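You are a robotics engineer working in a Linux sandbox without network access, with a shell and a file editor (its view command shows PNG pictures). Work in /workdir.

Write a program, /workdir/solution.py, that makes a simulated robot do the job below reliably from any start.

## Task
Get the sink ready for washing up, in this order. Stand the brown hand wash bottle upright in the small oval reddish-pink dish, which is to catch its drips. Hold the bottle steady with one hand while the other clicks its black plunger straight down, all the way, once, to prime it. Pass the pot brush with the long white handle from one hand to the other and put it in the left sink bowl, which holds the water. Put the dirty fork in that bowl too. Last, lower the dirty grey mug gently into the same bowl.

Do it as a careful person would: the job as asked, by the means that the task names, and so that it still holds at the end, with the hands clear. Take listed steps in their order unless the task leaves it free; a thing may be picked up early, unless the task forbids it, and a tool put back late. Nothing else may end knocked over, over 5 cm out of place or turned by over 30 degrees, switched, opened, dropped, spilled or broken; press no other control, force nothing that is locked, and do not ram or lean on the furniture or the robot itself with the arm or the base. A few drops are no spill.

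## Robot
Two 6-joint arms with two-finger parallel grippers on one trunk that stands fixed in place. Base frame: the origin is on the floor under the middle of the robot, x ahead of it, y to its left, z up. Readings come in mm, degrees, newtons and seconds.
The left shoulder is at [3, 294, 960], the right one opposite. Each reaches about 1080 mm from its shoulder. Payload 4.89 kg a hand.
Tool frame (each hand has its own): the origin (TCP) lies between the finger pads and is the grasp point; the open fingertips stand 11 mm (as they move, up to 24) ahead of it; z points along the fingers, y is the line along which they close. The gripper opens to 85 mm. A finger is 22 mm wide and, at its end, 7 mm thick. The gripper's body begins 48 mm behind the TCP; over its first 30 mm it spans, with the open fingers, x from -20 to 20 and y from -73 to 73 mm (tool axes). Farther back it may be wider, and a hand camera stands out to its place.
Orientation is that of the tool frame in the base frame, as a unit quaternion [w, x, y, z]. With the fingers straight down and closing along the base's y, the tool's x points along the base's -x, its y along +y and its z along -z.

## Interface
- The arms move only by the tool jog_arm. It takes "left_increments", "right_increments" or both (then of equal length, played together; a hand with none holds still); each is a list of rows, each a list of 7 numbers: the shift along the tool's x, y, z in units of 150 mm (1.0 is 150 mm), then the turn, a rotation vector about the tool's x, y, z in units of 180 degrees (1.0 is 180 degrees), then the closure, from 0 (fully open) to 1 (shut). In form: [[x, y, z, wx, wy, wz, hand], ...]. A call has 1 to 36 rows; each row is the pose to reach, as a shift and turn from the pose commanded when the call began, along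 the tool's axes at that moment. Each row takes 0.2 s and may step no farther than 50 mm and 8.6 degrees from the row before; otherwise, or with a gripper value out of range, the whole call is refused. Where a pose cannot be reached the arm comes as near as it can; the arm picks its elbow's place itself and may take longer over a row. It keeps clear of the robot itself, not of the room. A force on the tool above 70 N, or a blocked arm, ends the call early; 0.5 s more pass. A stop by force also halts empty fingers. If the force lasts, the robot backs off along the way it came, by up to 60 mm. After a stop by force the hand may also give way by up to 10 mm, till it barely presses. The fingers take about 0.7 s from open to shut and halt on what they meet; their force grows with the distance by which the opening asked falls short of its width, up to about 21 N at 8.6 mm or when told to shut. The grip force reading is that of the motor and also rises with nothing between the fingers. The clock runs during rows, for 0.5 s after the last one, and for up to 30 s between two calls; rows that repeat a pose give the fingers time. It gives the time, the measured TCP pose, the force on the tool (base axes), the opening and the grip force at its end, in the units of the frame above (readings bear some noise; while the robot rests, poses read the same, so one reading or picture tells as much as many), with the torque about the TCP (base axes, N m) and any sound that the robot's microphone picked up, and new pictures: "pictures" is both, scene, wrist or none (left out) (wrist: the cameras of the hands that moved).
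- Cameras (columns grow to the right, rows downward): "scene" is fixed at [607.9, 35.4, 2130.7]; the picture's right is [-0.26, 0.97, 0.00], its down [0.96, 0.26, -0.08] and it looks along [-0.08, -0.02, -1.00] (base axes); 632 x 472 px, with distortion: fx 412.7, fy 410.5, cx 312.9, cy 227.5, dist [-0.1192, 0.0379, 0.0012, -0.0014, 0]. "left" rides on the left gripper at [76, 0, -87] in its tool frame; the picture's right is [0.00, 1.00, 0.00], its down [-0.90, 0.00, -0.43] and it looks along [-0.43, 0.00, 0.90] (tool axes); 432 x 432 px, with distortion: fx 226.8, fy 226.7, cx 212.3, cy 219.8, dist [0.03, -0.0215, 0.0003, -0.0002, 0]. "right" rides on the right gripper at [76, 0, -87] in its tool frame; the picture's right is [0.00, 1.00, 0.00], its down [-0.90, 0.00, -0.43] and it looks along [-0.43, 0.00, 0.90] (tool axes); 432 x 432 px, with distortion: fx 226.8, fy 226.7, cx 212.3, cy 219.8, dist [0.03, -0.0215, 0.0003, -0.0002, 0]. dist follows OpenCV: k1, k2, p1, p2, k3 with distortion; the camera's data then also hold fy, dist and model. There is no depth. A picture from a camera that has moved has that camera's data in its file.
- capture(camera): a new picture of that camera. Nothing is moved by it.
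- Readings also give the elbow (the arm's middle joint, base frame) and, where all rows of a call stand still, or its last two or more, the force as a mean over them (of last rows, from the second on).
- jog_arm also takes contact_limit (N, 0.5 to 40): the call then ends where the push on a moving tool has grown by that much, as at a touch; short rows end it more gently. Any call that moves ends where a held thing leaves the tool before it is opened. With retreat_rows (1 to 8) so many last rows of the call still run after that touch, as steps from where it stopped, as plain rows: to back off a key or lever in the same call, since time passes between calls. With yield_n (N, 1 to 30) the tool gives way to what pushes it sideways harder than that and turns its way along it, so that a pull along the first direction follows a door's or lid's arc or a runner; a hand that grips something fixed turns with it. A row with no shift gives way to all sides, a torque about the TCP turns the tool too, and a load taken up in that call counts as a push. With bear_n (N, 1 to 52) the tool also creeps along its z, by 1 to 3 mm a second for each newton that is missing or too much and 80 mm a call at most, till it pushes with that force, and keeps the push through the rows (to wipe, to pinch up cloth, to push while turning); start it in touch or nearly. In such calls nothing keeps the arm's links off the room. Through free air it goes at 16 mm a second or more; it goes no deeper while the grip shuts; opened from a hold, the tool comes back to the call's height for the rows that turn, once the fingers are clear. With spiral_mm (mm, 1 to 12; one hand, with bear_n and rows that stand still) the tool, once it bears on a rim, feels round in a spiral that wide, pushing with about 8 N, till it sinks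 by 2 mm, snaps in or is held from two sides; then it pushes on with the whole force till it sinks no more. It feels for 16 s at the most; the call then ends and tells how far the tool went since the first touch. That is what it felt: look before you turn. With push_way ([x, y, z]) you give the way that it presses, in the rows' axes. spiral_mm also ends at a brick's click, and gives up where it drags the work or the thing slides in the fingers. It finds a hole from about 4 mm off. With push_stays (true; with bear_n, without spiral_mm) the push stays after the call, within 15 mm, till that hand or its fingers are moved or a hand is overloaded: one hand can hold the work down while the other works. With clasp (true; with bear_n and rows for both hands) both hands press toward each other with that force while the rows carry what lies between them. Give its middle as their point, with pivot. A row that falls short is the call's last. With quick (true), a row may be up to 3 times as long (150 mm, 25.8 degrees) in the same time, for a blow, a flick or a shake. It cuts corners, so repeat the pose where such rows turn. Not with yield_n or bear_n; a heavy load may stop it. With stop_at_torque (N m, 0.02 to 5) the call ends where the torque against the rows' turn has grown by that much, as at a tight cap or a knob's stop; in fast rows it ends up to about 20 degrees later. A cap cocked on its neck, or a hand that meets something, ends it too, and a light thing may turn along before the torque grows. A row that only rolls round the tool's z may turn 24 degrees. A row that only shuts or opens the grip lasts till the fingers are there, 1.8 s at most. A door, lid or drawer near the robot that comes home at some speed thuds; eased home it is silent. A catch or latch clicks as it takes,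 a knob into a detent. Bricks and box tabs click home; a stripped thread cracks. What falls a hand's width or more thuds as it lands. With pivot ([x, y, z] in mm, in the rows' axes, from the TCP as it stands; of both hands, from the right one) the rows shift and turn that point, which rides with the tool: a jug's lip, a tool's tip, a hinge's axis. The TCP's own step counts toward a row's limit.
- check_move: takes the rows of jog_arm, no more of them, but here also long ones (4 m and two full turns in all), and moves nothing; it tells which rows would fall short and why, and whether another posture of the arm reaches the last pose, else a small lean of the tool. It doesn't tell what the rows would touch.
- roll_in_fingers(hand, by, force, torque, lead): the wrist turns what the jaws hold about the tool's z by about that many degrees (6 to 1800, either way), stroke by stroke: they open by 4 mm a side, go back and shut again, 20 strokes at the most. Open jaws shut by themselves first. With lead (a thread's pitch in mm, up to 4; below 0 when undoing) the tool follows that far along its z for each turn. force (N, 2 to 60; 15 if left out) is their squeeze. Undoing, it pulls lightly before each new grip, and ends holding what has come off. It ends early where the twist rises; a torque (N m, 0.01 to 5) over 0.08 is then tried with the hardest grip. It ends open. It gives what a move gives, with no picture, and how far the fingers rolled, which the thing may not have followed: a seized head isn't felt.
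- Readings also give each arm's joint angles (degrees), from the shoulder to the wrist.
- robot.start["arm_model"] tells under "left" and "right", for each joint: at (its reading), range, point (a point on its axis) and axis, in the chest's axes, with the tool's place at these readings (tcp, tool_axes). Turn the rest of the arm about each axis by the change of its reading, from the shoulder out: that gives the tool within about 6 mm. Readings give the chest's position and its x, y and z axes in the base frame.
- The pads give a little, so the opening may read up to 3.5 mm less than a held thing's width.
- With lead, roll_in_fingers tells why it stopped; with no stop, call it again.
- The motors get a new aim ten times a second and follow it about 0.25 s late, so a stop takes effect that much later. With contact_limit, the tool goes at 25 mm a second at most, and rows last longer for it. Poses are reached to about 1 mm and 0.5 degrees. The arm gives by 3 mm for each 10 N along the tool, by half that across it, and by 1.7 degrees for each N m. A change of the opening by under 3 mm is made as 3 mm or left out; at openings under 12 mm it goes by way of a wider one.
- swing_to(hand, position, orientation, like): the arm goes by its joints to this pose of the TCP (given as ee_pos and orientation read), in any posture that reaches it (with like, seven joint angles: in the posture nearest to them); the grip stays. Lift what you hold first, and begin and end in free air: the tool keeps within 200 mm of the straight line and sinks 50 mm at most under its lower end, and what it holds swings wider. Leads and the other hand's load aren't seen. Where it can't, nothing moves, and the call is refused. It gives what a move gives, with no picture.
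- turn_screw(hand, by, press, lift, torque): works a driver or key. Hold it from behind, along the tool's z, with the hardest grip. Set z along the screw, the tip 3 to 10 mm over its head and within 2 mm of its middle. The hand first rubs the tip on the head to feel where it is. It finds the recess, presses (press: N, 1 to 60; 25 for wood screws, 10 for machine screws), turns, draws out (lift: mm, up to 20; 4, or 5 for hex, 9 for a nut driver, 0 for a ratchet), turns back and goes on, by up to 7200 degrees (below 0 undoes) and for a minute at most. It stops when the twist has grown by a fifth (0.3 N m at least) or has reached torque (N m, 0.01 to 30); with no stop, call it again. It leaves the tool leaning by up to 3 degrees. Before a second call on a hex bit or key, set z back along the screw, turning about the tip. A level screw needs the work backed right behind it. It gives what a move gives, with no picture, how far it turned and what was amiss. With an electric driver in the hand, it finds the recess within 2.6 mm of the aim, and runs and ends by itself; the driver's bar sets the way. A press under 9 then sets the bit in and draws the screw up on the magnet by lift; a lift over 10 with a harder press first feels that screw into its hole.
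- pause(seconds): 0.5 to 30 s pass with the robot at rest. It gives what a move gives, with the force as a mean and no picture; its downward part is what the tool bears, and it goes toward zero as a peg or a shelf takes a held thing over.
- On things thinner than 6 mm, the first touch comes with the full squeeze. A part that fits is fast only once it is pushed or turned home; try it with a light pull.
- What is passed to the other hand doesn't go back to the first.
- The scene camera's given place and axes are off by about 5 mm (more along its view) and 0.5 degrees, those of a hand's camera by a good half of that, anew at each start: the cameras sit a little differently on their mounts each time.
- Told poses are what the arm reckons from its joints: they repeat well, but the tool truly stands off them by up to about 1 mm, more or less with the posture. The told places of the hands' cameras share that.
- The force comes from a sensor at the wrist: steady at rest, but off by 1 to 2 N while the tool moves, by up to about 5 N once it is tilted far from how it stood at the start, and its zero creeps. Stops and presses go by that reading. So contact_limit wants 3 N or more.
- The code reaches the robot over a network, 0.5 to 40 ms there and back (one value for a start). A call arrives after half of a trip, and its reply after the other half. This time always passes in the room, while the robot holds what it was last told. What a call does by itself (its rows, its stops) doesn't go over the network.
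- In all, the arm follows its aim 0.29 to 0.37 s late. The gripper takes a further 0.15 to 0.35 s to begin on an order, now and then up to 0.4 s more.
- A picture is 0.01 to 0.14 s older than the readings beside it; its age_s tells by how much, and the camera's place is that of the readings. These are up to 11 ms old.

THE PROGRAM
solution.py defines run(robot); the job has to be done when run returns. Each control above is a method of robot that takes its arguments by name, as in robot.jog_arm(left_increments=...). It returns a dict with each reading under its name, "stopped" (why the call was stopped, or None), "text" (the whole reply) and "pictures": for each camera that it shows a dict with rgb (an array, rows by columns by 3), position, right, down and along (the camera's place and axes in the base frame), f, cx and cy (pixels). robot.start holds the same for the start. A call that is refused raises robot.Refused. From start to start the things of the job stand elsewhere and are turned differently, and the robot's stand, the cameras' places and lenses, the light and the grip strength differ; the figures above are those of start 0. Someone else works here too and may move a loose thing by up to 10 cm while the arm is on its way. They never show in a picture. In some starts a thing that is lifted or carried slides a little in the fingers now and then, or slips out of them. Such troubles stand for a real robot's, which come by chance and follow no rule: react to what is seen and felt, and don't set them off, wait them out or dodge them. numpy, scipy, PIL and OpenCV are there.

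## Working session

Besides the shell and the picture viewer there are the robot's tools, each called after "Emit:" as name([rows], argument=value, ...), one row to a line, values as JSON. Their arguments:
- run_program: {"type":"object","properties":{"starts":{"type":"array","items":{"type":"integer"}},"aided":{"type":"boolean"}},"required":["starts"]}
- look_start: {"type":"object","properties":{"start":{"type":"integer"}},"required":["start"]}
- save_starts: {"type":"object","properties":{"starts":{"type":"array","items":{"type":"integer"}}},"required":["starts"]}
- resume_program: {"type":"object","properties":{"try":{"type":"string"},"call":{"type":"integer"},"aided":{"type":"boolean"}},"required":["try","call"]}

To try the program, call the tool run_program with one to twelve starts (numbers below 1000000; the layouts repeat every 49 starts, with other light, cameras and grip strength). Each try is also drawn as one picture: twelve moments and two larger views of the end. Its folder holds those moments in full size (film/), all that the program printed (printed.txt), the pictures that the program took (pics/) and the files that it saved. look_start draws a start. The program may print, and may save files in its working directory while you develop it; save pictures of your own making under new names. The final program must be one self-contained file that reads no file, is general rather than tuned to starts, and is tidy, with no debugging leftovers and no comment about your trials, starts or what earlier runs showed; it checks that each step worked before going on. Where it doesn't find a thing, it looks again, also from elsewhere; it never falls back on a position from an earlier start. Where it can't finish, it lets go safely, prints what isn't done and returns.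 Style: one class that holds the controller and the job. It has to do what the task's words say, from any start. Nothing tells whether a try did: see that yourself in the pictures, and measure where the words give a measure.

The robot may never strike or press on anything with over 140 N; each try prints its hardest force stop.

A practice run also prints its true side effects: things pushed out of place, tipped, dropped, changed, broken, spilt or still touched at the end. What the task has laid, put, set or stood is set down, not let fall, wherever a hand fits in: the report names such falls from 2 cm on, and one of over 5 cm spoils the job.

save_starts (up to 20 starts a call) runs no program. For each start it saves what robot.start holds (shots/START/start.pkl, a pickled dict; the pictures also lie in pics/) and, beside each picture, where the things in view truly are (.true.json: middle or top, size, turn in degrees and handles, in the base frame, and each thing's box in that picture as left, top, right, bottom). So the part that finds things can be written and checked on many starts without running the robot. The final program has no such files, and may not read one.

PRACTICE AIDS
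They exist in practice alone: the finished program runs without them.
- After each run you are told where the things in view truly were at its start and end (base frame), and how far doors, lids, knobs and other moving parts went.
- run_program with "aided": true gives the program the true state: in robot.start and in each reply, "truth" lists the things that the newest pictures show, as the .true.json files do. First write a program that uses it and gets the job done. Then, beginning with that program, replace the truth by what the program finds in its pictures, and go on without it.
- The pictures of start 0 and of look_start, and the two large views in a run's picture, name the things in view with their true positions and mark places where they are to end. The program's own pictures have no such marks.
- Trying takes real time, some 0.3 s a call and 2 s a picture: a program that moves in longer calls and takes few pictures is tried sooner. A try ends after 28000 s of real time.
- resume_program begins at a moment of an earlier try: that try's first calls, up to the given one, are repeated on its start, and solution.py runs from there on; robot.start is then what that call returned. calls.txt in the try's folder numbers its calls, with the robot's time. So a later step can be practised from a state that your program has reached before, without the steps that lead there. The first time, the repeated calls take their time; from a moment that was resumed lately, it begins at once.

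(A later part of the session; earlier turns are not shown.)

```bash
cd /workdir && cat src/2_vision.py
```

```text
# ------------------------------------------------------------------ vision
# A thing is known by its outline, a table of short pieces. A piece is a bit of an edge, or one flank
# of a cone, whose place then depends on the view. Its cues weigh what the picture shows there: an edge
# of the same direction, and how much lighter, redder and yellower the inside is than the outside. A fifth
# number is what these must earn to speak for the pose. A sum above zero says that the thing is there.

PIECE = np.dtype([("centre", "f4", 3), ("axis", "f4", 3), ("facing", "f4", 3), ("cues", "f4", 5), ("corner", "f4", 2),
                  ("radius", "f4"), ("taper", "f4"), ("side", "f4"), ("probe", "f4"), ("steepest", "f4")])
BLURS = 0.8 * 2.0 ** np.arange(5)  # px
WET_DEMAND = 0.75  # in the water, things look pale and drown in glare
HELD_DEMAND = 0.5  # a thing in the fingers is known to be there
# How readily it shifts along the tool's x, y and z and turns about its y, z and x.
PLAY = {"bottle": (20, 3, 15, 20, 8, 30), "brush": (15, 1, 2.5, 15, 0.6, 1)}
OPEN_WATER = (60, 85)  # nearer than this to the bowl's walls, the water line may pass for a handle
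# The search's step and twist, the turn after which a thing looks the same, and how far its height may seem off.
SEARCH_STEPS = {"bottle": (8, 30, 360, 6.0), "dish": (8, 30, 180, 1.0), "brush": (7, 8, 360, 1.0),
                "fork": (6, 6, 360, 1.0), "mug": (7, 20, 360, 1.0)}


def pieces(count, **fields):
    table = np.zeros(count, PIECE)
    for field, value in {"side": 1, "probe": 3, "steepest": 1e6, **fields}.items():
        table[field] = value
    return table


def edge(corners, spacing, **fields):
    """Pieces along a line of corners that has the inside on its left, seen from above."""
    corners = np.array(corners, float)
    done = np.r_[0, np.cumsum(length(np.diff(corners, axis=0)))]
    marks = np.linspace(0, done[-1], 2 * max(round(done[-1] / spacing), 1) + 1)[1::2]
    behind, ahead = (np.stack([np.interp(marks + d, done, c) for c in corners.T], -1) for d in (-0.5, 0.5))
    return pieces(len(marks), centre=(behind + ahead) / 2, axis=(ahead - behind) / length(ahead - behind)[:, None],
                  **fields)


def hoop(x, y, z, half_x, half_y, spacing, corner=None, near_half=False, **fields):
    """Pieces round a level ellipse or, with a corner radius, a rounded rectangle."""
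    unit = ring(1, 1, 0, 72) @ turn("z", 2.5)[:3, :3].T
    size = np.array([half_x, half_y, 0.0])
    points = unit * size if corner is None else unit * corner + np.sign(unit) * (size - corner)
    table = edge(np.vstack([points, points[:1]]) + [x, y, z], spacing, **fields)
    if near_half:
        table["facing"] = np.cross(table["axis"], [0, 0, 1])
    return table


def cone(start, end, radii, count, **fields):
    """Pieces along both flanks of a cone."""
    share, side = grid((np.arange(count) + 0.5) / count, (1, -1))
    span = np.subtract(end, start)
    return pieces(2 * count, centre=start + share[:, None] * span, axis=span / length(span), side=side,
                  radius=np.interp(share, (0, 1), radii), taper=(radii[0] - radii[1]) / length(span), **fields)


def dish_outline():
    return hoop(0, 0, 18, 54, 40, 9, cues=(55, 0, 50, 0, 45), probe=5)


def bottle_outline():
    return np.concatenate([
        hoop(0, 0, 2, 23.5, 19.5, 12, corner=12, near_half=True, cues=(25, 0, 10, 10, 18)),
        cone((0, 0, 6), (0, 0, 131), (12, 12), 11, corner=(12.5, 8.5), cues=(25, 0, 18, 10, 25), probe=5),
        cone((0, 0, 131), (0, 0, 143), (14.5, 9.5), 2, corner=(10, 7), cues=(38, 0, 20, 10, 30), probe=4, steepest=1),
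        cone((0, 0, 143), (0, 0, 155), (16, 8), 2, corner=(2, 2), cues=(38, 0, 20, 10, 30), probe=4, steepest=0.7),
        hoop(0, 0, 155, 12.5, 12.5, 8, near_half=True, cues=(60, 0, 0, 0, 20)),
        cone((0, 0, 156), (0, 0, 187), (12.5, 12.5), 4, cues=(75, -16, 0, 0, 25)),
        hoop(0, 0, 187, 12.5, 12.5, 10, cues=(50, 0, 0, 0, 10)),
        cone((0, 0, 190), (0, 0, 205), (3, 3), 2, cues=(90, -20, 0, 0, 32), probe=2.5, steepest=0.75),
        hoop(0, 0, 208, 12, 12, 9, near_half=True, cues=(40, 0, 0, 0, 10)),
        cone((0, 0, 208), (0, 0, PUMP_TOP), (12, 12), 1, cues=(120, -25, 0, 0, 50)),
        hoop(0, 0, PUMP_TOP, 12, 12, 9, cues=(45, 0, 0, 0, 12)),
        cone((0, -14, 211.5), (0, -34, 210.5), (2.5, 2.5), 3, cues=(40, -10, 0, 0, 15), probe=2.5)])


def mug_outline():
    handle = [(42, 0, 85), (61, 0, 78), (74, 0, 56), (65, 0, 32), (42, 0, 23)]
    upper = {"cues": (50, 0, 0, -30, 20), "facing": (1, 0, 1), "probe": 4}
    lower = {"cues": (25, -10, 0, -15, 15), "facing": (1, 0, 0.4), "probe": 4}
    return np.concatenate([
        hoop(0, 0, MUG_HEIGHT, 39.5, 39.5, 11, cues=(55, 25, 0, 0, 33), probe=2),
        hoop(0, 0, MUG_HEIGHT, 35.5, 35.5, 11, cues=(35, -25, 10, 20, 21), probe=2),
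        cone((0, 0, 5), (0, 0, 90), (39, 39), 5, cues=(35, 0, 0, 0, 20)),
        hoop(0, 0, 2, 38, 38, 14, near_half=True, cues=(20, 0, 0, 0, 12)),
        hoop(0, 0, 10, 34, 34, 16, cues=(15, -10, 0, 0, 9), probe=8),
        *(cone(*handle[i:i + 2], (6.5, 6.5), count, **part)
          for i, (count, part) in enumerate([(3, upper), (2, upper), (2, lower), (1, lower)]))])


def fork_outline(heights):
    """The outline of a fork whose tail, handle, neck, head and tips lie at the given heights."""
    along, half = np.array([-94, -70, -20, 15, 22, 38, 56]), np.array([5, 5, 3, 2, 3.5, 11, 12.5])
    height = np.interp(np.r_[along, 60, 98], (-94, -70, 15, 58, 98), heights)
    rim = np.c_[along, half, height[:-2]]

    def sides(corners, spacing, cues, probe=2):
        return [edge(line, spacing, cues=cues, probe=probe) for line in (corners * (1, -1, 1), corners[::-1])]

    return np.concatenate([
        hoop(-92, 0, height[0], 5.5, 5.5, 4, cues=(130, 0, 20, 0, 62), probe=2)[2:7],
        *sides(rim[:3], 10, (30, -12, 25, 0, 30)), *sides(rim[2:5], 10, (45, 0, 45, 0, 42)),
        *sides(rim[:4] * (1, 0, 1) + (0, 3, 0), 20, (25, 0, 25, -10, 5), probe=4.5),
        *sides(rim[4:6], 5, (60, 0, 55, 0, 42)), *sides(rim[5:], 10, (40, -25, 50, 0, 55)),
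        *(cone((60, 7 * y, height[-2]), (98, 6.3 * y, height[-1]), (1.3, 1.2), 3, cues=(30, 0, 10, 0, 19), probe=1.6)
          for y in (-1.5, -0.5, 0.5, 1.5))])


def edgewise_fork_outline(side):
    """The thin, bent line that a fork shows when it has fallen on its edge."""
    spine = np.c_[(-94, -40, 0, 22, 42, 56, 72, 97), side * np.array([-8, -3.5, 0, 1.5, -3.5, -8, -6, 9]), [15] * 8]
    return np.concatenate([cone(*spine[i:i + 2], (1.3, 1.3), count, cues=(25, -20, 10, 0, 25), probe=1.3)
                           for i, count in enumerate((5, 4, 3, 3, 3, 3, 4))])


def brush_outline(bend):
    """The outline of a brush whose handle bows to the left by `bend`."""
    spine = np.c_[(-103, -70, -25, 15, 42, 58), bend * np.array([-0.3, 0, 1, 0.5, 0, -0.3]), np.zeros(6)]
    radii, fan = (7.5, 9, 6.5, 4, 6.5, 10), ring(1, 1, 0, 18)[np.arange(-4, 5)]
    cues = [(75, 0, 15, -12, 47)] * 2 + [(80, 0, 0, -12, 47)] * 2 + [(70, 0, 0, 45, 34)]
    return np.concatenate([
        hoop(-101, spine[0, 1], 0, 7, 7, 5, cues=(90, 15, 0, 0, 40))[2:7],
        *(cone(*spine[i:i + 2], radii[i:i + 2], count, cues=cues[i]) for i, count in enumerate((3, 4, 4, 3, 2))),
        *(edge((62, 0, 0) + np.outer((20, 40), way), 10, cues=(55, 0, 0, 0, 18)) for way in fan),
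        edge((69, 0, 0) + 32 * fan, 10, cues=(0, -50, -15, 15, 31), probe=15)])


def raised_brush_outline():
    """The outline of a brush in the air, seen from any side: its handle sags, and its bristles point up and ahead."""
    spine = np.c_[(-110, -90, -60, -20, 15, 44, 62), np.zeros(7), (2, 0.5, -2, -6, -7, -8, -9)]
    radii, root = (3, 6.5, 8, 6.5, 4.7, 6, 7), np.array([70, 0, -4])
    heading, rise = np.c_[grid((-70, -35, 0, 35, 70), (10, 45)), [(0, 0), (27, 75)]]
    bristles = (turn("z", heading) @ turn("y", -rise))[:, :3, 0]
    return np.concatenate([
        *(cone(*spine[i:i + 2], radii[i:i + 2], count, cues=(75, 0, 0, 0, 47))
          for i, count in enumerate((3, 4, 4, 4, 3))),
        cone(*spine[5:], radii[5:], 3, corner=(0, 2.5), cues=(70, 0, 0, 45, 34)),
        *(edge(root + np.outer((12, 34), way), 11, cues=(55, 0, 0, 0, 18)) for way in bristles),
        cone(root + (6, 0, 6), root + (19, 0, 17), (9, 22), 3, corner=(0, 6), cues=(0, -50, 0, 0, 25), probe=8)])


def sink_outline():
    """The rim of the sink and of its bowls, the counter's edge and the drains, in the sink frame."""
    deck = [(120, 234), (-222, 234), (-244, 212), (-244, -582), (-222, -604), (60, -604)]
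    left = [(140, 190), (-147, 186), (-189, 165), (-204, 120), (-204, -130), (-187, -173), (-147, -191), (130, -191)]
    right = [(130, -207), (-147, -210), (-190, -228), (-207, -270),
             (-207, -510), (-189, -553), (-147, -572), (130, -570)]
    return np.concatenate([
        edge(np.insert(deck, 2, DECK - 2, 1), 25, cues=(40, 0, 0, -40, 15), probe=8),
        *(edge(np.insert(rim, 2, DECK, 1), 25, cues=(40, 0, 0, 0, 10)) for rim in (left, right)),
        edge([(-319, 800, COUNTER), (-319, -600, COUNTER)], 50, cues=(40, 30, 0, 0, 15), probe=5),
        *(hoop(x, y, BOWL_FLOOR, 43, 43, 25, cues=(40, 0, 0, 0, 10)) for x, y in ((7, 22), (-22, -401)))])


OUTLINES = {"sink": [sink_outline()], "dish": [dish_outline()], "bottle": [bottle_outline()], "mug": [mug_outline()],
            "fork": [fork_outline((3, 8, 11, 3, 22)), fork_outline((3, 6, 12, 19, 2)),  # face up, face down
                     edgewise_fork_outline(1), edgewise_fork_outline(-1)],
            "brush": [brush_outline(bend) for bend in (-3, 0, 3)]}
HELD_OUTLINES = {"bottle": OUTLINES["bottle"], "brush": [raised_brush_outline()]}


def prepare(picture, screens):
    """What matching needs of a picture; `screens` are spheres that hide what lies behind them."""
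    lens = np.array([[picture["f"], 0, picture["cx"]], [0, picture.get("fy", picture["f"]), picture["cy"]], [0, 0, 1]])
    distortion = np.array(picture.get("dist", [0.0] * 5))
    rgb = cv2.undistort(np.ascontiguousarray(picture["rgb"], np.float32), lens, distortion)
    light = np.log(rgb + 12)
    colour = light @ np.array([[1.6, 12, 5], [1.6, -12, 5], [1.6, 0, -10]], np.float32)
    directions, colours = [], []
    for level, blur in enumerate(BLURS):
        smooth = cv2.GaussianBlur(light, (0, 0), 0.6 * 1.5 ** level) - cv2.GaussianBlur(light, (0, 0), 3 * 1.5 ** level)
        dx, dy = (cv2.Sobel(smooth, -1, *order, scale=1.5 ** level / 8) for order in ((1, 0), (0, 1)))
        tensor = np.stack([dx * dx - dy * dy, 2 * dx * dy, dx * dx + dy * dy], -2).mean(-1)
        tensor = cv2.GaussianBlur(tensor, (0, 0), 0.8 * blur)
        strongest = cv2.dilate(tensor[..., 2], np.ones((2 * round(2 * blur) + 1,) * 2, np.uint8))
        directions.append(tensor[..., :2] / np.sqrt((tensor[..., 2] + 1e-5) * (strongest + 1.5e-4))[..., None])
        colours.append(cv2.GaussianBlur(colour, (0, 0), 0.6 * blur))
    camera = shift(*picture["position"])
    camera[:3, :3] = Rotation.from_matrix(np.array([picture[a] for a in ("right", "down", "along")]).T).as_matrix()
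    hidden = np.full(rgb.shape[:2], np.inf, np.float32)
    centres = apply(np.linalg.inv(camera), screens[:, :3])
    shell = np.vstack([ring(np.cos(a), np.cos(a), np.sin(a), 10) for a in np.linspace(-1.2, 1.2, 5)])
    for i in np.argsort(-centres[:, 2]):
        points = (centres[i] + screens[i, 3] * shell) @ lens.T
        if points[:, 2].min() > 5:
            cv2.fillConvexPoly(hidden, cv2.convexHull((points[:, :2] / points[:, 2:]).astype(np.int32)), centres[i, 2])
    hidden[[0, -1]] = hidden[:, [0, -1]] = 0
    hidden = cv2.erode(hidden, np.ones((7, 7), np.uint8))
    return {"camera": camera, "lens": lens.astype(np.float32), "hidden": hidden,
            "directions": np.reshape(directions, (-1, 2)), "colours": np.reshape(colours, (-1, 3))}


def trace(outline, poses, view):
    """Pixel places, depths and outward directions of the pieces for each pose, and whether each faces the camera."""
    local = (np.linalg.inv(view["camera"]) @ poses).astype(np.float32)
    turns = np.moveaxis(local[:, :3, :3], 1, 0)
    centre = turns @ outline["centre"].T + local[:, :3, 3].T[..., None]
    axis = turns @ outline["axis"].T
    along = -np.sum(centre * axis, 0)
    toward = -centre - along * axis
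    distance = np.sqrt(np.sum(toward ** 2, 0)) + 1e-3
    toward /= distance
    front = (outline["radius"] - outline["taper"] * along) / distance
    across = axis[[1, 2, 0]] * toward[[2, 0, 1]] - axis[[2, 0, 1]] * toward[[1, 2, 0]]
    radial = front * toward + outline["side"] * np.sqrt(np.maximum(1 - front ** 2, 0)) * across
    point = centre + outline["radius"] * radial
    if outline["corner"].any():
        for i in (0, 1):
            way = turns[..., i, None]
            point += way * outline["corner"][:, i] * np.tanh(3 * np.sum(radial * way, 0))
    normal = radial[:2] + outline["taper"] * axis[:2]
    normal /= np.sqrt(np.sum(normal ** 2, 0)) + 1e-6
    shown = (np.abs(front) < 1) & (point[2] > 20) & (np.sum(centre * (turns @ outline["facing"].T), 0) <= 0)
    shown &= along < outline["steepest"] * distance
    depth = np.maximum(point[2], 20)
    pixel = point[:2] / depth * view["lens"].diagonal()[:2, None, None] + view["lens"][:2, 2, None, None]
    return pixel, depth, normal, shown


def cues_at(outline, poses, view, blur):
    """The cues, from -1 to 1, of each piece in a picture blurred by so many mm; zero where it is out of sight."""
    pixel, depth, normal, shown = trace(outline, poses, view)
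    height, width = view["hidden"].shape
    scale = view["lens"][0, 0] / depth
    level = np.clip(np.log2(blur * scale / BLURS[0]) + 0.5, 0, len(BLURS) - 1).astype(np.int32) * (height * width)

    def index(outward):
        column, row = (pixel + outward * normal + 0.5).astype(np.int32)
        return np.clip(row, 0, height - 1) * width + np.clip(column, 0, width - 1)

    middle, inner = index(0), index(-np.maximum(outline["probe"] * scale, 1))
    outer = index(np.maximum(np.maximum(outline["probe"], 2 * blur) * scale, 1))
    shown &= depth < np.minimum(view["hidden"].take(inner), view["hidden"].take(outer))
    direction = view["directions"].take(middle + level, 0)
    along = direction[..., 0] * (normal[0] ** 2 - normal[1] ** 2) + direction[..., 1] * 2 * normal[0] * normal[1]
    step = np.tanh(view["colours"].take(inner + level, 0) - view["colours"].take(outer + level, 0))
    return np.dstack([along, step, np.full_like(along, -min(1.3 / blur, 1) ** 0.75)]) * shown[..., None]


def agreement(outlines, poses, views, blur, demand=1.0):
    """For each pose, how much the pictures speak for the best of the outlines; `demand` scales what is asked."""
    def total(outline, part):
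        cues = sum(cues_at(outline, poses[part], view, blur) for view in views)
        cues[..., 4] *= demand[part, None]
        return cues.reshape(len(part), -1) @ outline["cues"].ravel() / 100

    demand = np.broadcast_to(demand, len(poses))
    parts = np.array_split(np.arange(len(poses)), len(poses) // 400 + 1)
    return np.concatenate([np.max([total(outline, part) for outline in outlines], 0) for part in parts])


def climb(score, states, spread, blur, random, samples=80):
    """The best state near any of the given ones and its score, by sampling ever closer in ever sharper pictures."""
    covariance = np.tile(np.diag(np.square(spread)), (len(states), 1, 1))
    for blur in np.geomspace(blur, 0.8, 12):
        root = np.swapaxes(np.linalg.cholesky(covariance), 1, 2)
        steps = random.normal(size=(len(states), samples, len(spread))) @ root
        values = score((states[:, None] + steps).reshape(-1, len(spread)), blur).reshape(len(states), samples)
        best = np.argsort(-values, 1)[:, :samples // 6]
        elite = np.take_along_axis(steps, best[..., None], 1)
        states = states + elite.mean(1)
        covariance = 0.35 * covariance + 0.65 * np.swapaxes(elite, 1, 2) @ elite / elite.shape[1]
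        kept = np.argsort(-np.take_along_axis(values, best, 1).mean(1))[:max(len(states) * 3 // 4, 3)]
        states, covariance = states[kept], covariance[kept]
    values = score(states, blur)
    return states[np.argmax(values)], values.max()


def search(score, states, spacing, blur, random):
    """The best state and its score, climbed to from the highest peaks of a grid of states."""
    values, peaks = score(states, blur), []
    states = states[np.argsort(-values)[:3000]]
    while len(states) and len(peaks) < 24:
        peaks.append(states[0])
        states = states[np.any(np.abs(states - states[0]) > 2.5 * np.array(spacing), 1)]
    return climb(score, np.array(peaks), 0.8 * np.array(spacing), blur, random)


def surface_height(x, y):
    """The height of the bare counter, sink deck or bowl floor; NaN where nothing can lie."""
    points = np.stack([x, y, np.full_like(x, DECK + 8)], -1)
    height = np.where(basin_inset(points) > 0, BOWL_FLOOR, top_height(x, y))
    return np.where((x > COUNTER_EDGE - 10) & (box_distance(points, FURNITURE) > 0), height, np.nan)


def lying(name, states, dish=None):
    """Poses in the sink frame of a thing at rest at (x, y, yaw); the bottle may stand in a dish at (x, y)."""
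    x, y, yaw = states.T
    z = surface_height(x, y)
    if name == "brush":
        z = np.where(bowl_inset(states, "left") > 0, WATER, z + 14)
    if name == "bottle" and dish is not None:
        z = z + DISH_FLOOR * (length(states[:, :2] - dish[:2]) < 30)
    return shift(x, y, np.nan_to_num(z, nan=-1e5)) @ turn("z", yaw)


def locate(name, views, sink, middle, reach, random, last=None, dish=None):
    """The pose of a thing at rest within reach of a point of the sink frame, and how well it matches.

    The place and heading (x, y, yaw) at which it was last seen count a little in favour of a pose.
    """
    step, twist, period, give = SEARCH_STEPS[name]
    offsets = np.arange(-reach, reach + 1, step)
    x, y = grid(middle[0] + offsets, middle[1] + offsets)
    places = np.c_[x, y, 0 * x][np.hypot(x - middle[0], y - middle[1]) <= reach]
    centres = sink @ lying(name, places, dish) @ shift(*MIDDLE[name])
    places = places[np.any([in_frame(place_of(centres), view) for view in views], 0)]
    if not len(places):
        return None, 0.0

    def score(states, blur):
        poses = shift(0, 0, states[:, 3]) @ sink @ lying(name, states[:, :3], dish)
        demand = np.interp(bowl_inset(states, "left"), OPEN_WATER, (1.0, WET_DEMAND))
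        value = agreement(OUTLINES[name], poses, views, blur, demand) - (states[:, 3] / give) ** 2
        if last is not None:
            value += np.exp(-(length(states[:, :2] - last[:2]) / 15) ** 2)
            value += np.exp(-(wrap(states[:, 2] - last[2], period) / 15) ** 2)
        return value

    twists = np.arange(0, period, twist)[:, None] * [0, 0, 1]
    states = np.pad((places[:, None] + twists).reshape(-1, 3), ((0, 0), (0, 1)))
    found = [search(score, states, (step, step, twist, give / 2), 0.55 * step, random)]
    if last is not None:
        found += [climb(score, np.tile(np.r_[last, 0], (3, 1)), (size, size, size, give / 2), size / 2, random)
                  for size in (2.5, 6.0)]
    state, value = max(found, key=lambda pair: pair[1])
    return sink @ lying(name, state[None, :3], dish)[0], value


def locate_held(name, views, tool, in_tool, random):
    """The pose in the tool frame of a thing that may have slid and swung between the pads, and how well it matches."""
    def moved(states):
        x, y, z, swing, lean, spin = states.T
        return turn("y", swing) @ turn("z", lean) @ turn("x", spin) @ shift(x, y, z) @ in_tool

    def score(states, blur):
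        held = moved(states)
        askew = np.degrees(held[:, 1, 2]) * (name == "bottle")  # the pads keep its collar square between them
        match = agreement(HELD_OUTLINES[name], tool @ held, views, blur, HELD_DEMAND)
        return match - length(states / PLAY[name]) - (askew / 1.5) ** 2

    states = grid(np.arange(-40, 41, 5), 0, np.arange(-15, 16, 5), np.arange(-48, 49, 4), (-3, 0, 3), 0)
    state, value = search(score, np.transpose(states), (5, 2, 5, 4, 3, 8), 3.0, random)
    return moved(state[None])[0], value


def locate_sink(views, random, last=None):
    """The sink frame and how well it matches, near its last pose or anywhere ahead of the robot."""
    def placed(states):
        return shift(states[:, 0], states[:, 1], 0) @ turn("z", states[:, 2])

    def score(states, blur):
        return agreement(OUTLINES["sink"], placed(states), views, blur)

    if last is None:
        states = np.transpose(grid(np.arange(450, 950, 14), np.arange(-900, 700, 14), np.arange(-12, 13, 4)))
        state, value = search(score, states, (14, 14, 4), 9.0, random)
    else:
        state, value = climb(score, flat(last)[None], (4, 4, 0.5), 3.0, random)
    return placed(state[None])[0], value


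def in_frame(points, view):
    """Whether points lie in a picture or just outside it."""
    x, y, z = (apply(np.linalg.inv(view["camera"]), points) @ view["lens"].T).T
    height, width = view["hidden"].shape
    return (z > 20) & (np.abs(x / z / width - 0.5) < 0.6) & (np.abs(y / z / height - 0.5) < 0.6)


def mount_error(picture, tool, opening, random):
    """How far a hand's camera sits off its told place, in the tool frame, judged by the open finger pads."""
    half, rubber, thick, tip, heel = 11.0, 1.0, 6.0, 10.0, -28.0
    face = [(-half, 0, heel + 8), (-half, 0, tip), (half, 0, tip)]
    flank = [(half, rubber, tip), (half, rubber, heel), (half, thick, heel), (half, thick, tip), (half, rubber, tip)]
    lines = np.array([*zip(face, face[1:]), *zip(flank, flank[1:])]) + (0, opening / 2, 0)
    outline = np.concatenate([edge(line * (1, side, 1), min(length(line[1] - line[0]) / 4, 4), cues=(30, 0, 0, 0, 0))
                              for line in lines for side in (1, -1)])
    views, offsets = [prepare(picture, np.zeros((0, 4)))], np.arange(-9, 9.1, 1.5)

    def score(states, blur):
        return agreement([outline], tool @ shift(*-states.T), views, blur / 2) - np.sum(states ** 2, 1) / 100

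    return search(score, np.transpose(grid(offsets, offsets, offsets)), (1.5, 1.5, 1.5), 2.0, random)
```

```bash
cd /workdir && sed -n 1,430p src/3_job.py
```

```text
# ------------------------------------------------------------------ the job

TRIES = 8
STANDOFF, HOVER = 85.0, 45.0
SAG = 30.0  # more room under the bottle, which can slide a long way down in the fingers before they lose it
FINGERS = slice(22, 54)  # among the spheres round an arm, its gripper and its load
FROM_ABOVE, FROM_THE_SIDE = (90, 75, 60), (35, 50, 20)  # dips of a camera's view, the best first
SURE_MATCH, FAIR_MATCH = 5.0, 2.0
LOOK_FIRST = {"mug": (-200, 610), "dish": (-250, 350), "bottle": (240, 170), "fork": (-270, -250), "brush": (-12, -420)}
GRIP_OPENING = {"bottle": 44.0, "brush": 40.0, "fork": 36.0, "mug": 32.0}
HELD_WIDTH = {"bottle": (19.0, 30.0), "brush": (4.0, 24.0), "fork": (1.5, 16.0), "mug": (1.5, 12.0)}


def grips(name):
    """Tool poses in the frame of a thing that take hold of it, and how awkward each is."""
    if name == "bottle":
        return carrying_grips()
    if name == "mug":
        round_rim, lean, side = grid(np.arange(60, 301, 15), (-20, 0, 20), (-90, 90))
        return (turn("z", round_rim) @ shift(MUG_WALL, 0, MUG_HEIGHT - 17) @ pointing(side, 90 + lean),
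                np.abs(lean) / 15)
    if name == "fork":
        along, side, roll, lean = grid((2, -18, -38, -58), (0, 180), (-12, 0, 12), (-24, -12, 0, 12, 24))
        rise = 0.6 + 0.35 * np.abs(roll) + 0.12 * np.abs(lean)  # keeps the lowest corner of the fingers off the ground
        return (shift(0, 0, rise) @ handle_grips(along, side, roll, lean, fingertip(8)),
                (2 - along) / 10 + np.abs(roll) / 3 + np.abs(lean) / 6)
    along, side, roll, lean = grid((-50, -4, 24), (0, 180), (-32, -16, -8, 0, 8, 16, 32), (-24, -8, 0, 8, 16, 32))
    return (handle_grips(along, side, roll, lean, 12),
            np.abs(along + 4) / 8 + (180 - side) / 45 + (roll / 20) ** 2 + (lean / 24) ** 2)


def collar_grips(height, aheads):
    """Grips from the side that have the bottle's collar so far ahead of the TCP, and how awkward each is."""
    heading, dip, roll, ahead = grid(np.arange(0, 360, 7.5), (4, 12, 20), (0, 180), aheads)
    return shift(0, 0, height) @ pointing(heading, dip, roll) @ shift(0, 0, -ahead), roll / 360 + ahead / 5


def carrying_grips():
    """Grips on the collar, best with a finger under the nozzle, which then catches the bottle if it slides."""
    holds, awkward = collar_grips(COLLAR - 1, (0, 4, 8))
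    across, facing_nozzle, _ = holds[:, :3, 2].T
    return holds, awkward + np.interp(np.abs(across) + 0.1 * np.sign(facing_nozzle), (0.45, 0.65), (4, 0))


def steadying_grips():
    """Grips that leave the nozzle room to go down: low, shallow, and best not with the hand rising under it."""
    holds, awkward = collar_grips(COLLAR - 6, 10)
    _, facing_nozzle, upward = holds[:, :3, 2].T
    return holds, awkward - 16 * upward * (facing_nozzle > 0.4)


def handle_grips(along, side, roll, lean, ahead):
    """Grips from above on a handle that lies along x, `ahead` of the TCP, rolled round it and leaning along it."""
    return shift(along, 0, 0) @ turn("x", roll) @ turn("y", lean) @ pointing(side, 90) @ shift(0, 0, -ahead)


class SinkJob:
    """The controller of both arms and the steps of the job."""

    def __init__(self, robot):
        self.robot = robot
        self.reading = robot.start
        self.random = np.random.default_rng(0)
        self.opening = dict.fromkeys(HANDS, OPEN)  # as last asked for
        self.load = dict.fromkeys(HANDS)           # name of the held thing and its pose in the tool frame
        self.things = {}                           # poses of the things that lie or stand somewhere
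        self.booked = {}                           # poses that are kept free for things yet to come
        self.unseen = []                           # boxes to keep out of until they have been looked into
        self.mount = {}                            # how far each hand's camera sits off its told place
        self.rest = {}
        self.sink = np.eye(4)
        self.taker = None                          # the hand that the brush has been passed to
        self.failures = 0                          # of the step in hand

    # ---- readings

    def pose(self, hand):
        pose = shift(*self.reading[hand + "_ee_pos"])
        pose[:3, :3] = Rotation.from_quat(np.roll(self.reading[hand + "_orientation"], -1)).as_matrix()
        return pose

    def joints(self, hand):
        return np.delete(self.reading[hand + "_joint angles"], 2)

    def width(self, hand):
        return self.reading[hand + "_width"]

    def force(self, hand):
        return np.array(self.reading[hand + "_contact_force"], float)

    def moment(self, hand):
        return np.array(self.reading[hand + "_moment"], float)

    def in_sink_frame(self, points):
        return apply(np.linalg.inv(self.sink), points)

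    # ---- clearance and the choice of poses

    def riders(self, opening, load):
        """Spheres round a gripper and what it holds, in the tool frame."""
        spheres = gripper_spheres(opening)
        return np.vstack([spheres, carried(load[1], BULK[load[0]])]) if load else spheres

    def bulk(self, hand, tool=None, opening=None):
        """Spheres round an arm, where it stands or with the tool at the given pose."""
        tool, links = arm_frames(hand, self.joints(hand) if tool is None else arm_joints(hand, tool))
        links[..., ELBOW, 3] += ELBOW_ROOM
        riders = self.riders(self.width(hand), self.load[hand]) if opening is None else gripper_spheres(opening)
        return np.concatenate([links, carried(tool, riders)], -2)

    def gaps(self, hand, joints, opening, load=None, spare=(), partner=None):
        """Room round each sphere of an arm, its gripper and its load; things named in `spare` do not count."""
        tool, links = arm_frames(hand, joints)
        body = np.concatenate([links[..., 2:, :], carried(tool, self.riders(opening, load))], -2)
        points, local = body[..., :3], self.in_sink_frame(body[..., :3])
        shy = {"brush": (0, 0, 0, 14)} if self.taker == OTHER[hand] else {}  # the first hand must not touch it again
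        others = [carried(pose, BULK[name] + shy.get(name, 0)) for name, pose in self.things.items()
                  if name not in spare]
        room = sphere_distance(points, self.bulk(OTHER[hand]) if partner is None else partner)
        room[..., ELBOW.start - 2:ELBOW.stop - 2] -= ELBOW_ROOM
        room = np.min([room, kitchen_distance(local), box_distance(local, self.unseen), box_distance(points, STAND)], 0)
        if others:
            room = np.minimum(room, sphere_distance(points, np.vstack(others)))
        own = links[..., :16, :] + np.outer(np.arange(16) == 15, (0, 0, 0, 20))  # the forearm thickens at its end
        room[..., 19:] = np.minimum(room[..., 19:], sphere_distance(points[..., 19:, :], own))
        return room - body[..., 3]

    def strain(self, hand, tools, opening, load=None, spare=(), partner=None, resting=False):
        """A cost for tool poses that grows near obstacles and joint limits; infinite where they cannot be taken."""
        joints = arm_joints(hand, tools)
        slack = posture_slack(joints, opening)
        cost = np.full(slack.shape, np.inf)
        able = slack > 1
        if able.any():
            gaps = self.gaps(hand, joints[able], opening, load, spare, partner)
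            gaps[:, FINGERS] += 2 * min(self.failures, 4)  # they feel their way, and the room may have been misjudged
            if resting:
                gaps[:, -len(BULK[load[0]]):] += 12
            crowding = np.exp(-np.maximum(gaps, -20) / 12)
            total = 8 * crowding[:, :FINGERS.start].max(1) + 3 * length(crowding[:, FINGERS.start:])
            cost[able] = np.where(gaps.min(1) > -2.5, total + 4 * np.exp(-slack[able] / 8), np.inf)
        return cost

    def rest_bulk(self, hand):
        return self.bulk(hand, self.rest[hand], OPEN)

    def whim(self, shape):
        """Costs drawn by chance, so that a choice that has failed is not made again and again."""
        return self.random.uniform(0, min(self.failures, 4), shape)

    def effort(self, hand, tools):
        """A small cost for the way to these poses."""
        way = length((arm_joints(hand, tools) - self.joints(hand)) * JOINT_LEVER)
        return way / 1500 + self.whim(way.shape)

    # ---- motion

    def play(self, hand, poses, **options):
        """Run the tool through the poses, one a row. Tells whether nothing stopped it."""
        base = self.pose(hand)
        for part in np.array_split(poses, (len(poses) + 35) // 36):
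            steps = np.linalg.inv(base) @ part
            rows = np.c_[place_of(steps) / 150, Rotation.from_matrix(steps[:, :3, :3]).as_rotvec() / np.pi,
                         np.full(len(part), 1 - self.opening[hand] / OPEN)]
            self.reading = self.robot.jog_arm(**{hand + "_increments": rows.tolist()}, **options)
            if self.reading["stopped"] or apart(self.pose(hand), part[-1])[0] > 25:
                return False
            base = part[-1]
        return True

    def follow(self, hand, way, pace, **options):
        """Go along a fine chain of poses, at most `pace` mm a row."""
        return self.play(hand, paced(way, pace, arm_joints(hand, way)), **options)

    def line(self, hand, goal, pace=20.0, **options):
        """Go straight to a pose."""
        return self.follow(hand, blend(self.pose(hand), goal, [0, 1]), pace, **options)

    def feel(self, hand, goal, limit=4.0, pace=4.0):
        """Go slowly toward a pose and stop at a touch. Tells whether it got there untouched."""
        return self.line(hand, goal, pace, contact_limit=limit)

    def set_fingers(self, hand, opening):
        if opening != self.opening[hand]:
            self.opening[hand] = opening
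            self.play(hand, self.pose(hand)[None].repeat(2, 0))

    def route(self, hand, goal, margin):
        """A fine chain of tool poses on a clear way to the goal, or None.

        An empty hand is led by its joints. A loaded one is led through space, so that it turns about the
        vertical and its load stays over the counter.
        """
        start, load = self.pose(hand), self.load[hand]
        hangs = [load, ("bottle", load[1] @ shift(0, 0, -SAG))] if load and load[0] == "bottle" else [load]
        if load:
            change = goal[:3, :3] @ start[:3, :3].T
            twist = np.degrees(np.arctan2(change[1, 0] - change[0, 1], change[0, 0] + change[1, 1]))
            tilted = turn("z", -twist) @ goal
            wound = (arm_joints(hand, goal) - self.joints(hand)) @ [-1, 0, 0, 0, 0, 1] * SIDE[hand]
            twist += 360 * np.round((wound - twist) / 360) * (abs(start[2, 2]) > 0.8)
            scale = np.array([1, 1, 1, 3.5, 3.5 * apart(start, tilted)[1] + 1])
            ends = np.array([np.r_[place_of(start), 0, 0], np.r_[place_of(goal), twist, 1]]) * scale
            spread = np.array([110, 110, 110, 130, 0])

            def posture(states):
                x, y, z, yaw, share = (states / scale).T
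                tools = turn("z", yaw) @ blend(start, tilted, share)
                tools[:, :3, 3] = np.c_[x, y, z]
                return arm_joints(hand, tools)
        else:
            ends = np.array([arm_joints(hand, start), arm_joints(hand, goal)]) * JOINT_LEVER
            spread = np.array([170, 170, 170, 120, 90, 40])

            def posture(states):
                return states / JOINT_LEVER

        def room(joints):
            gaps = np.hstack([self.gaps(hand, joints, self.width(hand), hang) for hang in hangs])
            inland = np.full(len(joints), 999.0)
            if load:
                middle = apply(arm_frames(hand, joints)[0] @ load[1], np.array([MIDDLE[load[0]]]))
                inland = self.in_sink_frame(middle)[:, 0, 0] - COUNTER_EDGE - 30
            return np.c_[gaps, inland, 5 * posture_slack(joints, self.width(hand))]

        at_ends = room(posture(ends)) - 1

        def clear(states):
            near_ends = at_ends + 0.15 * np.maximum(length(states[:, None] - ends) - 10, 0)[..., None]
            return np.all(room(posture(states)) >= np.minimum(margin, near_ends.min(1)), 1)

        def draw(count):
            between = ends[0] + self.random.uniform(-0.1, 1.1) * (ends[1] - ends[0])
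            return between + self.random.normal(0, spread) * min(0.6 + count / 60, 2.5)

        way = connect(ends[0], ends[1], clear, draw)
        if way is None:
            return None
        states = np.vstack([np.linspace(a, b, int(length(b - a) / 6) + 2)[1:] for a, b in zip(way, way[1:])])
        return np.concatenate([[start], arm_frames(hand, posture(states))[0]])

    def travel(self, hand, goal):
        """Go to a pose round all obstacles. Tells whether it got there, with its load if it has one."""
        def arrived():
            distance, angle = apart(self.pose(hand), goal)
            return distance < 12 and angle < 3

        for margin in (30, 20, 12, 12):
            way = None if arrived() else self.route(hand, goal, margin)
            if way is None:
                continue
            self.play(hand, np.concatenate([paced(way, 28 if self.load[hand] else 44, arm_joints(hand, way)), [goal]]))
            if self.load[hand] and not self.holds(hand):
                return False
            if self.reading["stopped"]:
                behind = way[:np.argmin(np.add(*apart(way, self.pose(hand)))) + 1][:-16:-1]
                self.follow(hand, np.concatenate([[self.pose(hand)], behind]), 15)
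                return False
        return arrived()

    def park(self, hand):
        """Take an empty hand back to its side. Out of a cramped place it first feels its way back along the fingers."""
        for _ in range(4):
            if self.travel(hand, self.rest[hand]) or apart(self.pose(hand), self.rest[hand])[0] < 80:
                return
            behind = self.pose(hand) @ shift(0, 0, -40)
            if np.isfinite(self.strain(hand, behind[None], self.width(hand), spare=self.things)[0]):
                self.feel(hand, behind, limit=6)
        raise RuntimeError(f"the {hand} arm found no way back to its side")

    def back_off(self, hand, distance=STANDOFF):
        """Draw the hand back along its fingers."""
        self.line(hand, self.pose(hand) @ shift(0, 0, -distance), 12)

    def holds(self, hand):
        """Whether the fingers are shut on a load; one that has slipped out is struck off."""
        if self.load[hand] and self.width(hand) < 1:
            name, in_tool = self.load[hand]
            self.things[name], self.load[hand] = shift(0, 0, -80) @ self.pose(hand) @ in_tool, None  # somewhere below
            print(f"The {name} has slipped from the {hand} hand.")
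        return self.load[hand] is not None

    def pinch(self, hand, name, pose):
        """Shut the fingers on a thing, and open them again unless it is as wide as it should be."""
        self.set_fingers(hand, 0.0)
        low, high = HELD_WIDTH[name]
        if low <= self.width(hand) <= high:
            self.load[hand] = name, np.linalg.inv(self.pose(hand)) @ pose
            self.things.pop(name, None)
        else:
            self.set_fingers(hand, GRIP_OPENING[name])
        return self.holds(hand)

    # ---- looking

    def view(self, camera, screens=()):
        """A new picture, ready for matching; the arms and the given spheres hide what lies behind them."""
        picture = dict(self.robot.capture(camera=camera)["pictures"][camera])
        if camera in HANDS:
            picture["position"] = picture["position"] + self.pose(camera)[:3, :3] @ self.mount[camera]
        return prepare(picture, np.vstack([*(self.bulk(hand, opening=self.width(hand)) for hand in HANDS), *screens]))

    def look_at(self, hand, point, dips=FROM_ABOVE, along=(0, 0, 0), partner=None):
        """Bring a hand's camera to face a point with nothing in between, best `along` a line if one is given.

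        Tells whether that could be done.
        """
        heading, dip, roll, distance = grid(np.arange(0, 360, 20), dips, (0, 180), (300, 375))
        camera = shift(*point) @ pointing(heading, dip, roll) @ shift(0, 0, -distance) @ turn("z", 90)
        tools = camera @ turn("x", -12) @ np.linalg.inv(CAMERA_MOUNT)
        sight = np.linspace(point, place_of(camera), 9, axis=1)[:, 2:]
        free = np.minimum(kitchen_distance(self.in_sink_frame(sight)),
                          sphere_distance(sight, self.bulk(OTHER[hand], opening=self.width(OTHER[hand]))))
        cost = self.strain(hand, tools, self.width(hand), partner=partner) + self.effort(hand, tools) + distance / 150
        cost += np.abs(dip - dips[0]) / 30 + 4 * np.exp(-np.maximum(free.min(1), -20) / 20)
        cost -= 8 * np.abs(camera[:, :3, 2] @ along)
        return any(self.travel(hand, tools[i]) for i in np.argsort(cost)[:3] if np.isfinite(cost[i]))

    def last_place(self, name):
        """The x, y and heading in the sink frame at which a thing was last seen, or None."""
        return flat(np.linalg.inv(self.sink) @ self.things[name]) if name in self.things else None

    def spot(self, name, hand, around=None):
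        """Seek a thing in a new picture, near its last place or widely round another. Tells whether it is there."""
        poses = {load[0]: self.pose(holder) @ load[1] for holder, load in self.load.items() if load} | self.things
        hiding = [carried(poses["bottle"], BULK["bottle"])] if name == "dish" and "bottle" in poses else []
        last = self.last_place(name)
        middle, reach = (last, 120) if around is None else (around, 220)
        pose, match = locate(name, [self.view(hand, hiding)], self.sink, middle, reach, self.random, last,
                             self.last_place("dish"))
        stayed = pose is not None and last is not None and apart(pose, self.things[name])[0] < 12
        if match < (FAIR_MATCH if stayed else SURE_MATCH):
            return False
        if stayed and around is None and name in ("bottle", "mug"):  # from close by, their heading hardly shows
            pose[:3, :3] = self.things[name][:3, :3]
        self.things[name] = pose
        return True

    def watch(self, hand, point, ahead=()):
        """Let the other hand's camera face a hand's load from the side, clear of the tool poses that lie ahead."""
        sweep = np.vstack([self.bulk(hand, tool) for tool in (self.pose(hand), *ahead, self.rest[hand])])
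        self.look_at(OTHER[hand], point, FROM_THE_SIDE, self.pose(hand)[:3, 1], sweep)

    def spot_load(self, hand):
        """Look with both hands' cameras how a load now sits in the fingers. Gives its pose."""
        name, in_tool = self.load[hand]
        seen, match = locate_held(name, [self.view(camera) for camera in HANDS], self.pose(hand), in_tool, self.random)
        if match > SURE_MATCH:
            self.load[hand] = name, seen
        return self.pose(hand) @ self.load[hand][1]

    def search_for(self, name):
        """Look where a thing was last seen, then ever farther from there. Gives the hand that sees it, or None."""
        first = self.last_place(name)[:2] if name in self.things else np.array(LOOK_FIRST[name], float)
        places = np.transpose(grid((-250, -10, 230), np.arange(-650, 1100, 240)))
        places = places[np.isfinite(surface_height(*places.T))]
        for x, y in [first, *places[np.argsort(length(places - first))]]:
            height = np.nan_to_num(surface_height(x, y), nan=COUNTER) + MIDDLE[name][2]
            point = place_of(self.sink @ shift(x, y, height))
            for hand in HANDS if point[1] > 0 else HANDS[::-1]:
                self.park(OTHER[hand])
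                dips = FROM_THE_SIDE if name == "bottle" and height > COUNTER else FROM_ABOVE
                if self.look_at(hand, point, dips) and self.spot(name, hand, (x, y)):
                    return hand
        self.things.pop(name, None)
        return None

    def find(self, name):
        hand = self.search_for(name)
        if hand is None:
            raise RuntimeError(f"the {name} is nowhere to be seen")
        return hand

    def find_sink(self):
        for _ in range(3):
            views = [self.view(camera) for camera in (*HANDS, "scene")]
            self.sink, match = locate_sink(views, self.random)
            if match > 30:
                closer, match = locate_sink(views[:2], self.random, self.sink)
                self.sink = closer if match > 15 else self.sink
                return
            for hand in HANDS:
                self.line(hand, shift(-20, 70 * SIDE[hand], 30) @ self.pose(hand))
        raise RuntimeError("the sink is nowhere to be seen")

    def check_cameras(self):
        for hand in HANDS:
            picture = self.robot.start["pictures"][hand]
            offset, match = mount_error(picture, self.pose(hand), self.width(hand), self.random)
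            self.mount[hand] = offset * (match > SURE_MATCH)

    def survey(self):
        """Find the sink, a resting pose for each arm at its own side, and the things of the job."""
        self.check_cameras()
        self.find_sink()
        for hand in HANDS:
            x, y, z = grid((250, 330), (480, 560, 640), (1280, 1380))
            tools = shift(x, SIDE[hand] * y, z) @ pointing(0, 90)
            self.rest[hand] = tools[np.argmin(self.strain(hand, tools, OPEN) + (640 - y) / 400 + z / 1000)]
        self.unseen = [(COUNTER_EDGE + 15, WALL, -900, 1330, COUNTER, COUNTER + MUG_HEIGHT)]
        for name in ("mug", "dish", "bottle", "fork"):
            self.search_for(name)
        self.unseen = []

    # ---- taking hold and setting down

    def berths(self, name, aside=False):
        """Poses in which a thing may be set down, at its goal or aside on the counter, and how poor each is."""
        if aside:
            x, y, yaw = grid(np.arange(-260, 200, 50), np.arange(-600, 1100, 60), np.arange(0, 360, 30))
            poses = lying(name, np.c_[x, y, yaw])
            body = carried(poses, BULK[name])
            x, y = body[..., 0], body[..., 1]
            firm = np.isfinite(surface_height(x, y)) & (x > COUNTER_EDGE + 30) & (basin_inset(body) < -35)
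            cost = np.where(firm.all(1), np.abs((self.sink @ poses)[:, 1, 3]) / 60, np.inf)
        elif name == "bottle":
            twist = np.arange(0, 360, 7.5)
            return (self.things["dish"] @ shift(0, 0, DISH_FLOOR) @ turn("z", twist),
                    (np.abs(wrap(twist, 180)) / 25) ** 1.5)
        else:
            steps = np.arange(-110, 111, 22)
            x, y, yaw, slant = grid(steps, steps, np.arange(0, 360, 15), (0, 10, 20, 29) if name == "brush" else 0)
            afloat = np.maximum(WATER - 4, BOWL_FLOOR + 22 + 90 * np.sin(np.radians(slant)))
            poses = shift(x, y, afloat if name == "brush" else BOWL_FLOOR) @ turn("z", yaw) @ turn("y", slant)
            x, y, _, radius = carried(poses, BULK[name]).T
            inside = np.min(np.minimum(130 - np.abs(x), 145 - np.abs(y)) - radius, 0)
            cost = 2 * np.exp(-inside / 14) + slant / 5
        poses, cost = poses[cost < 18], cost[cost < 18]
```

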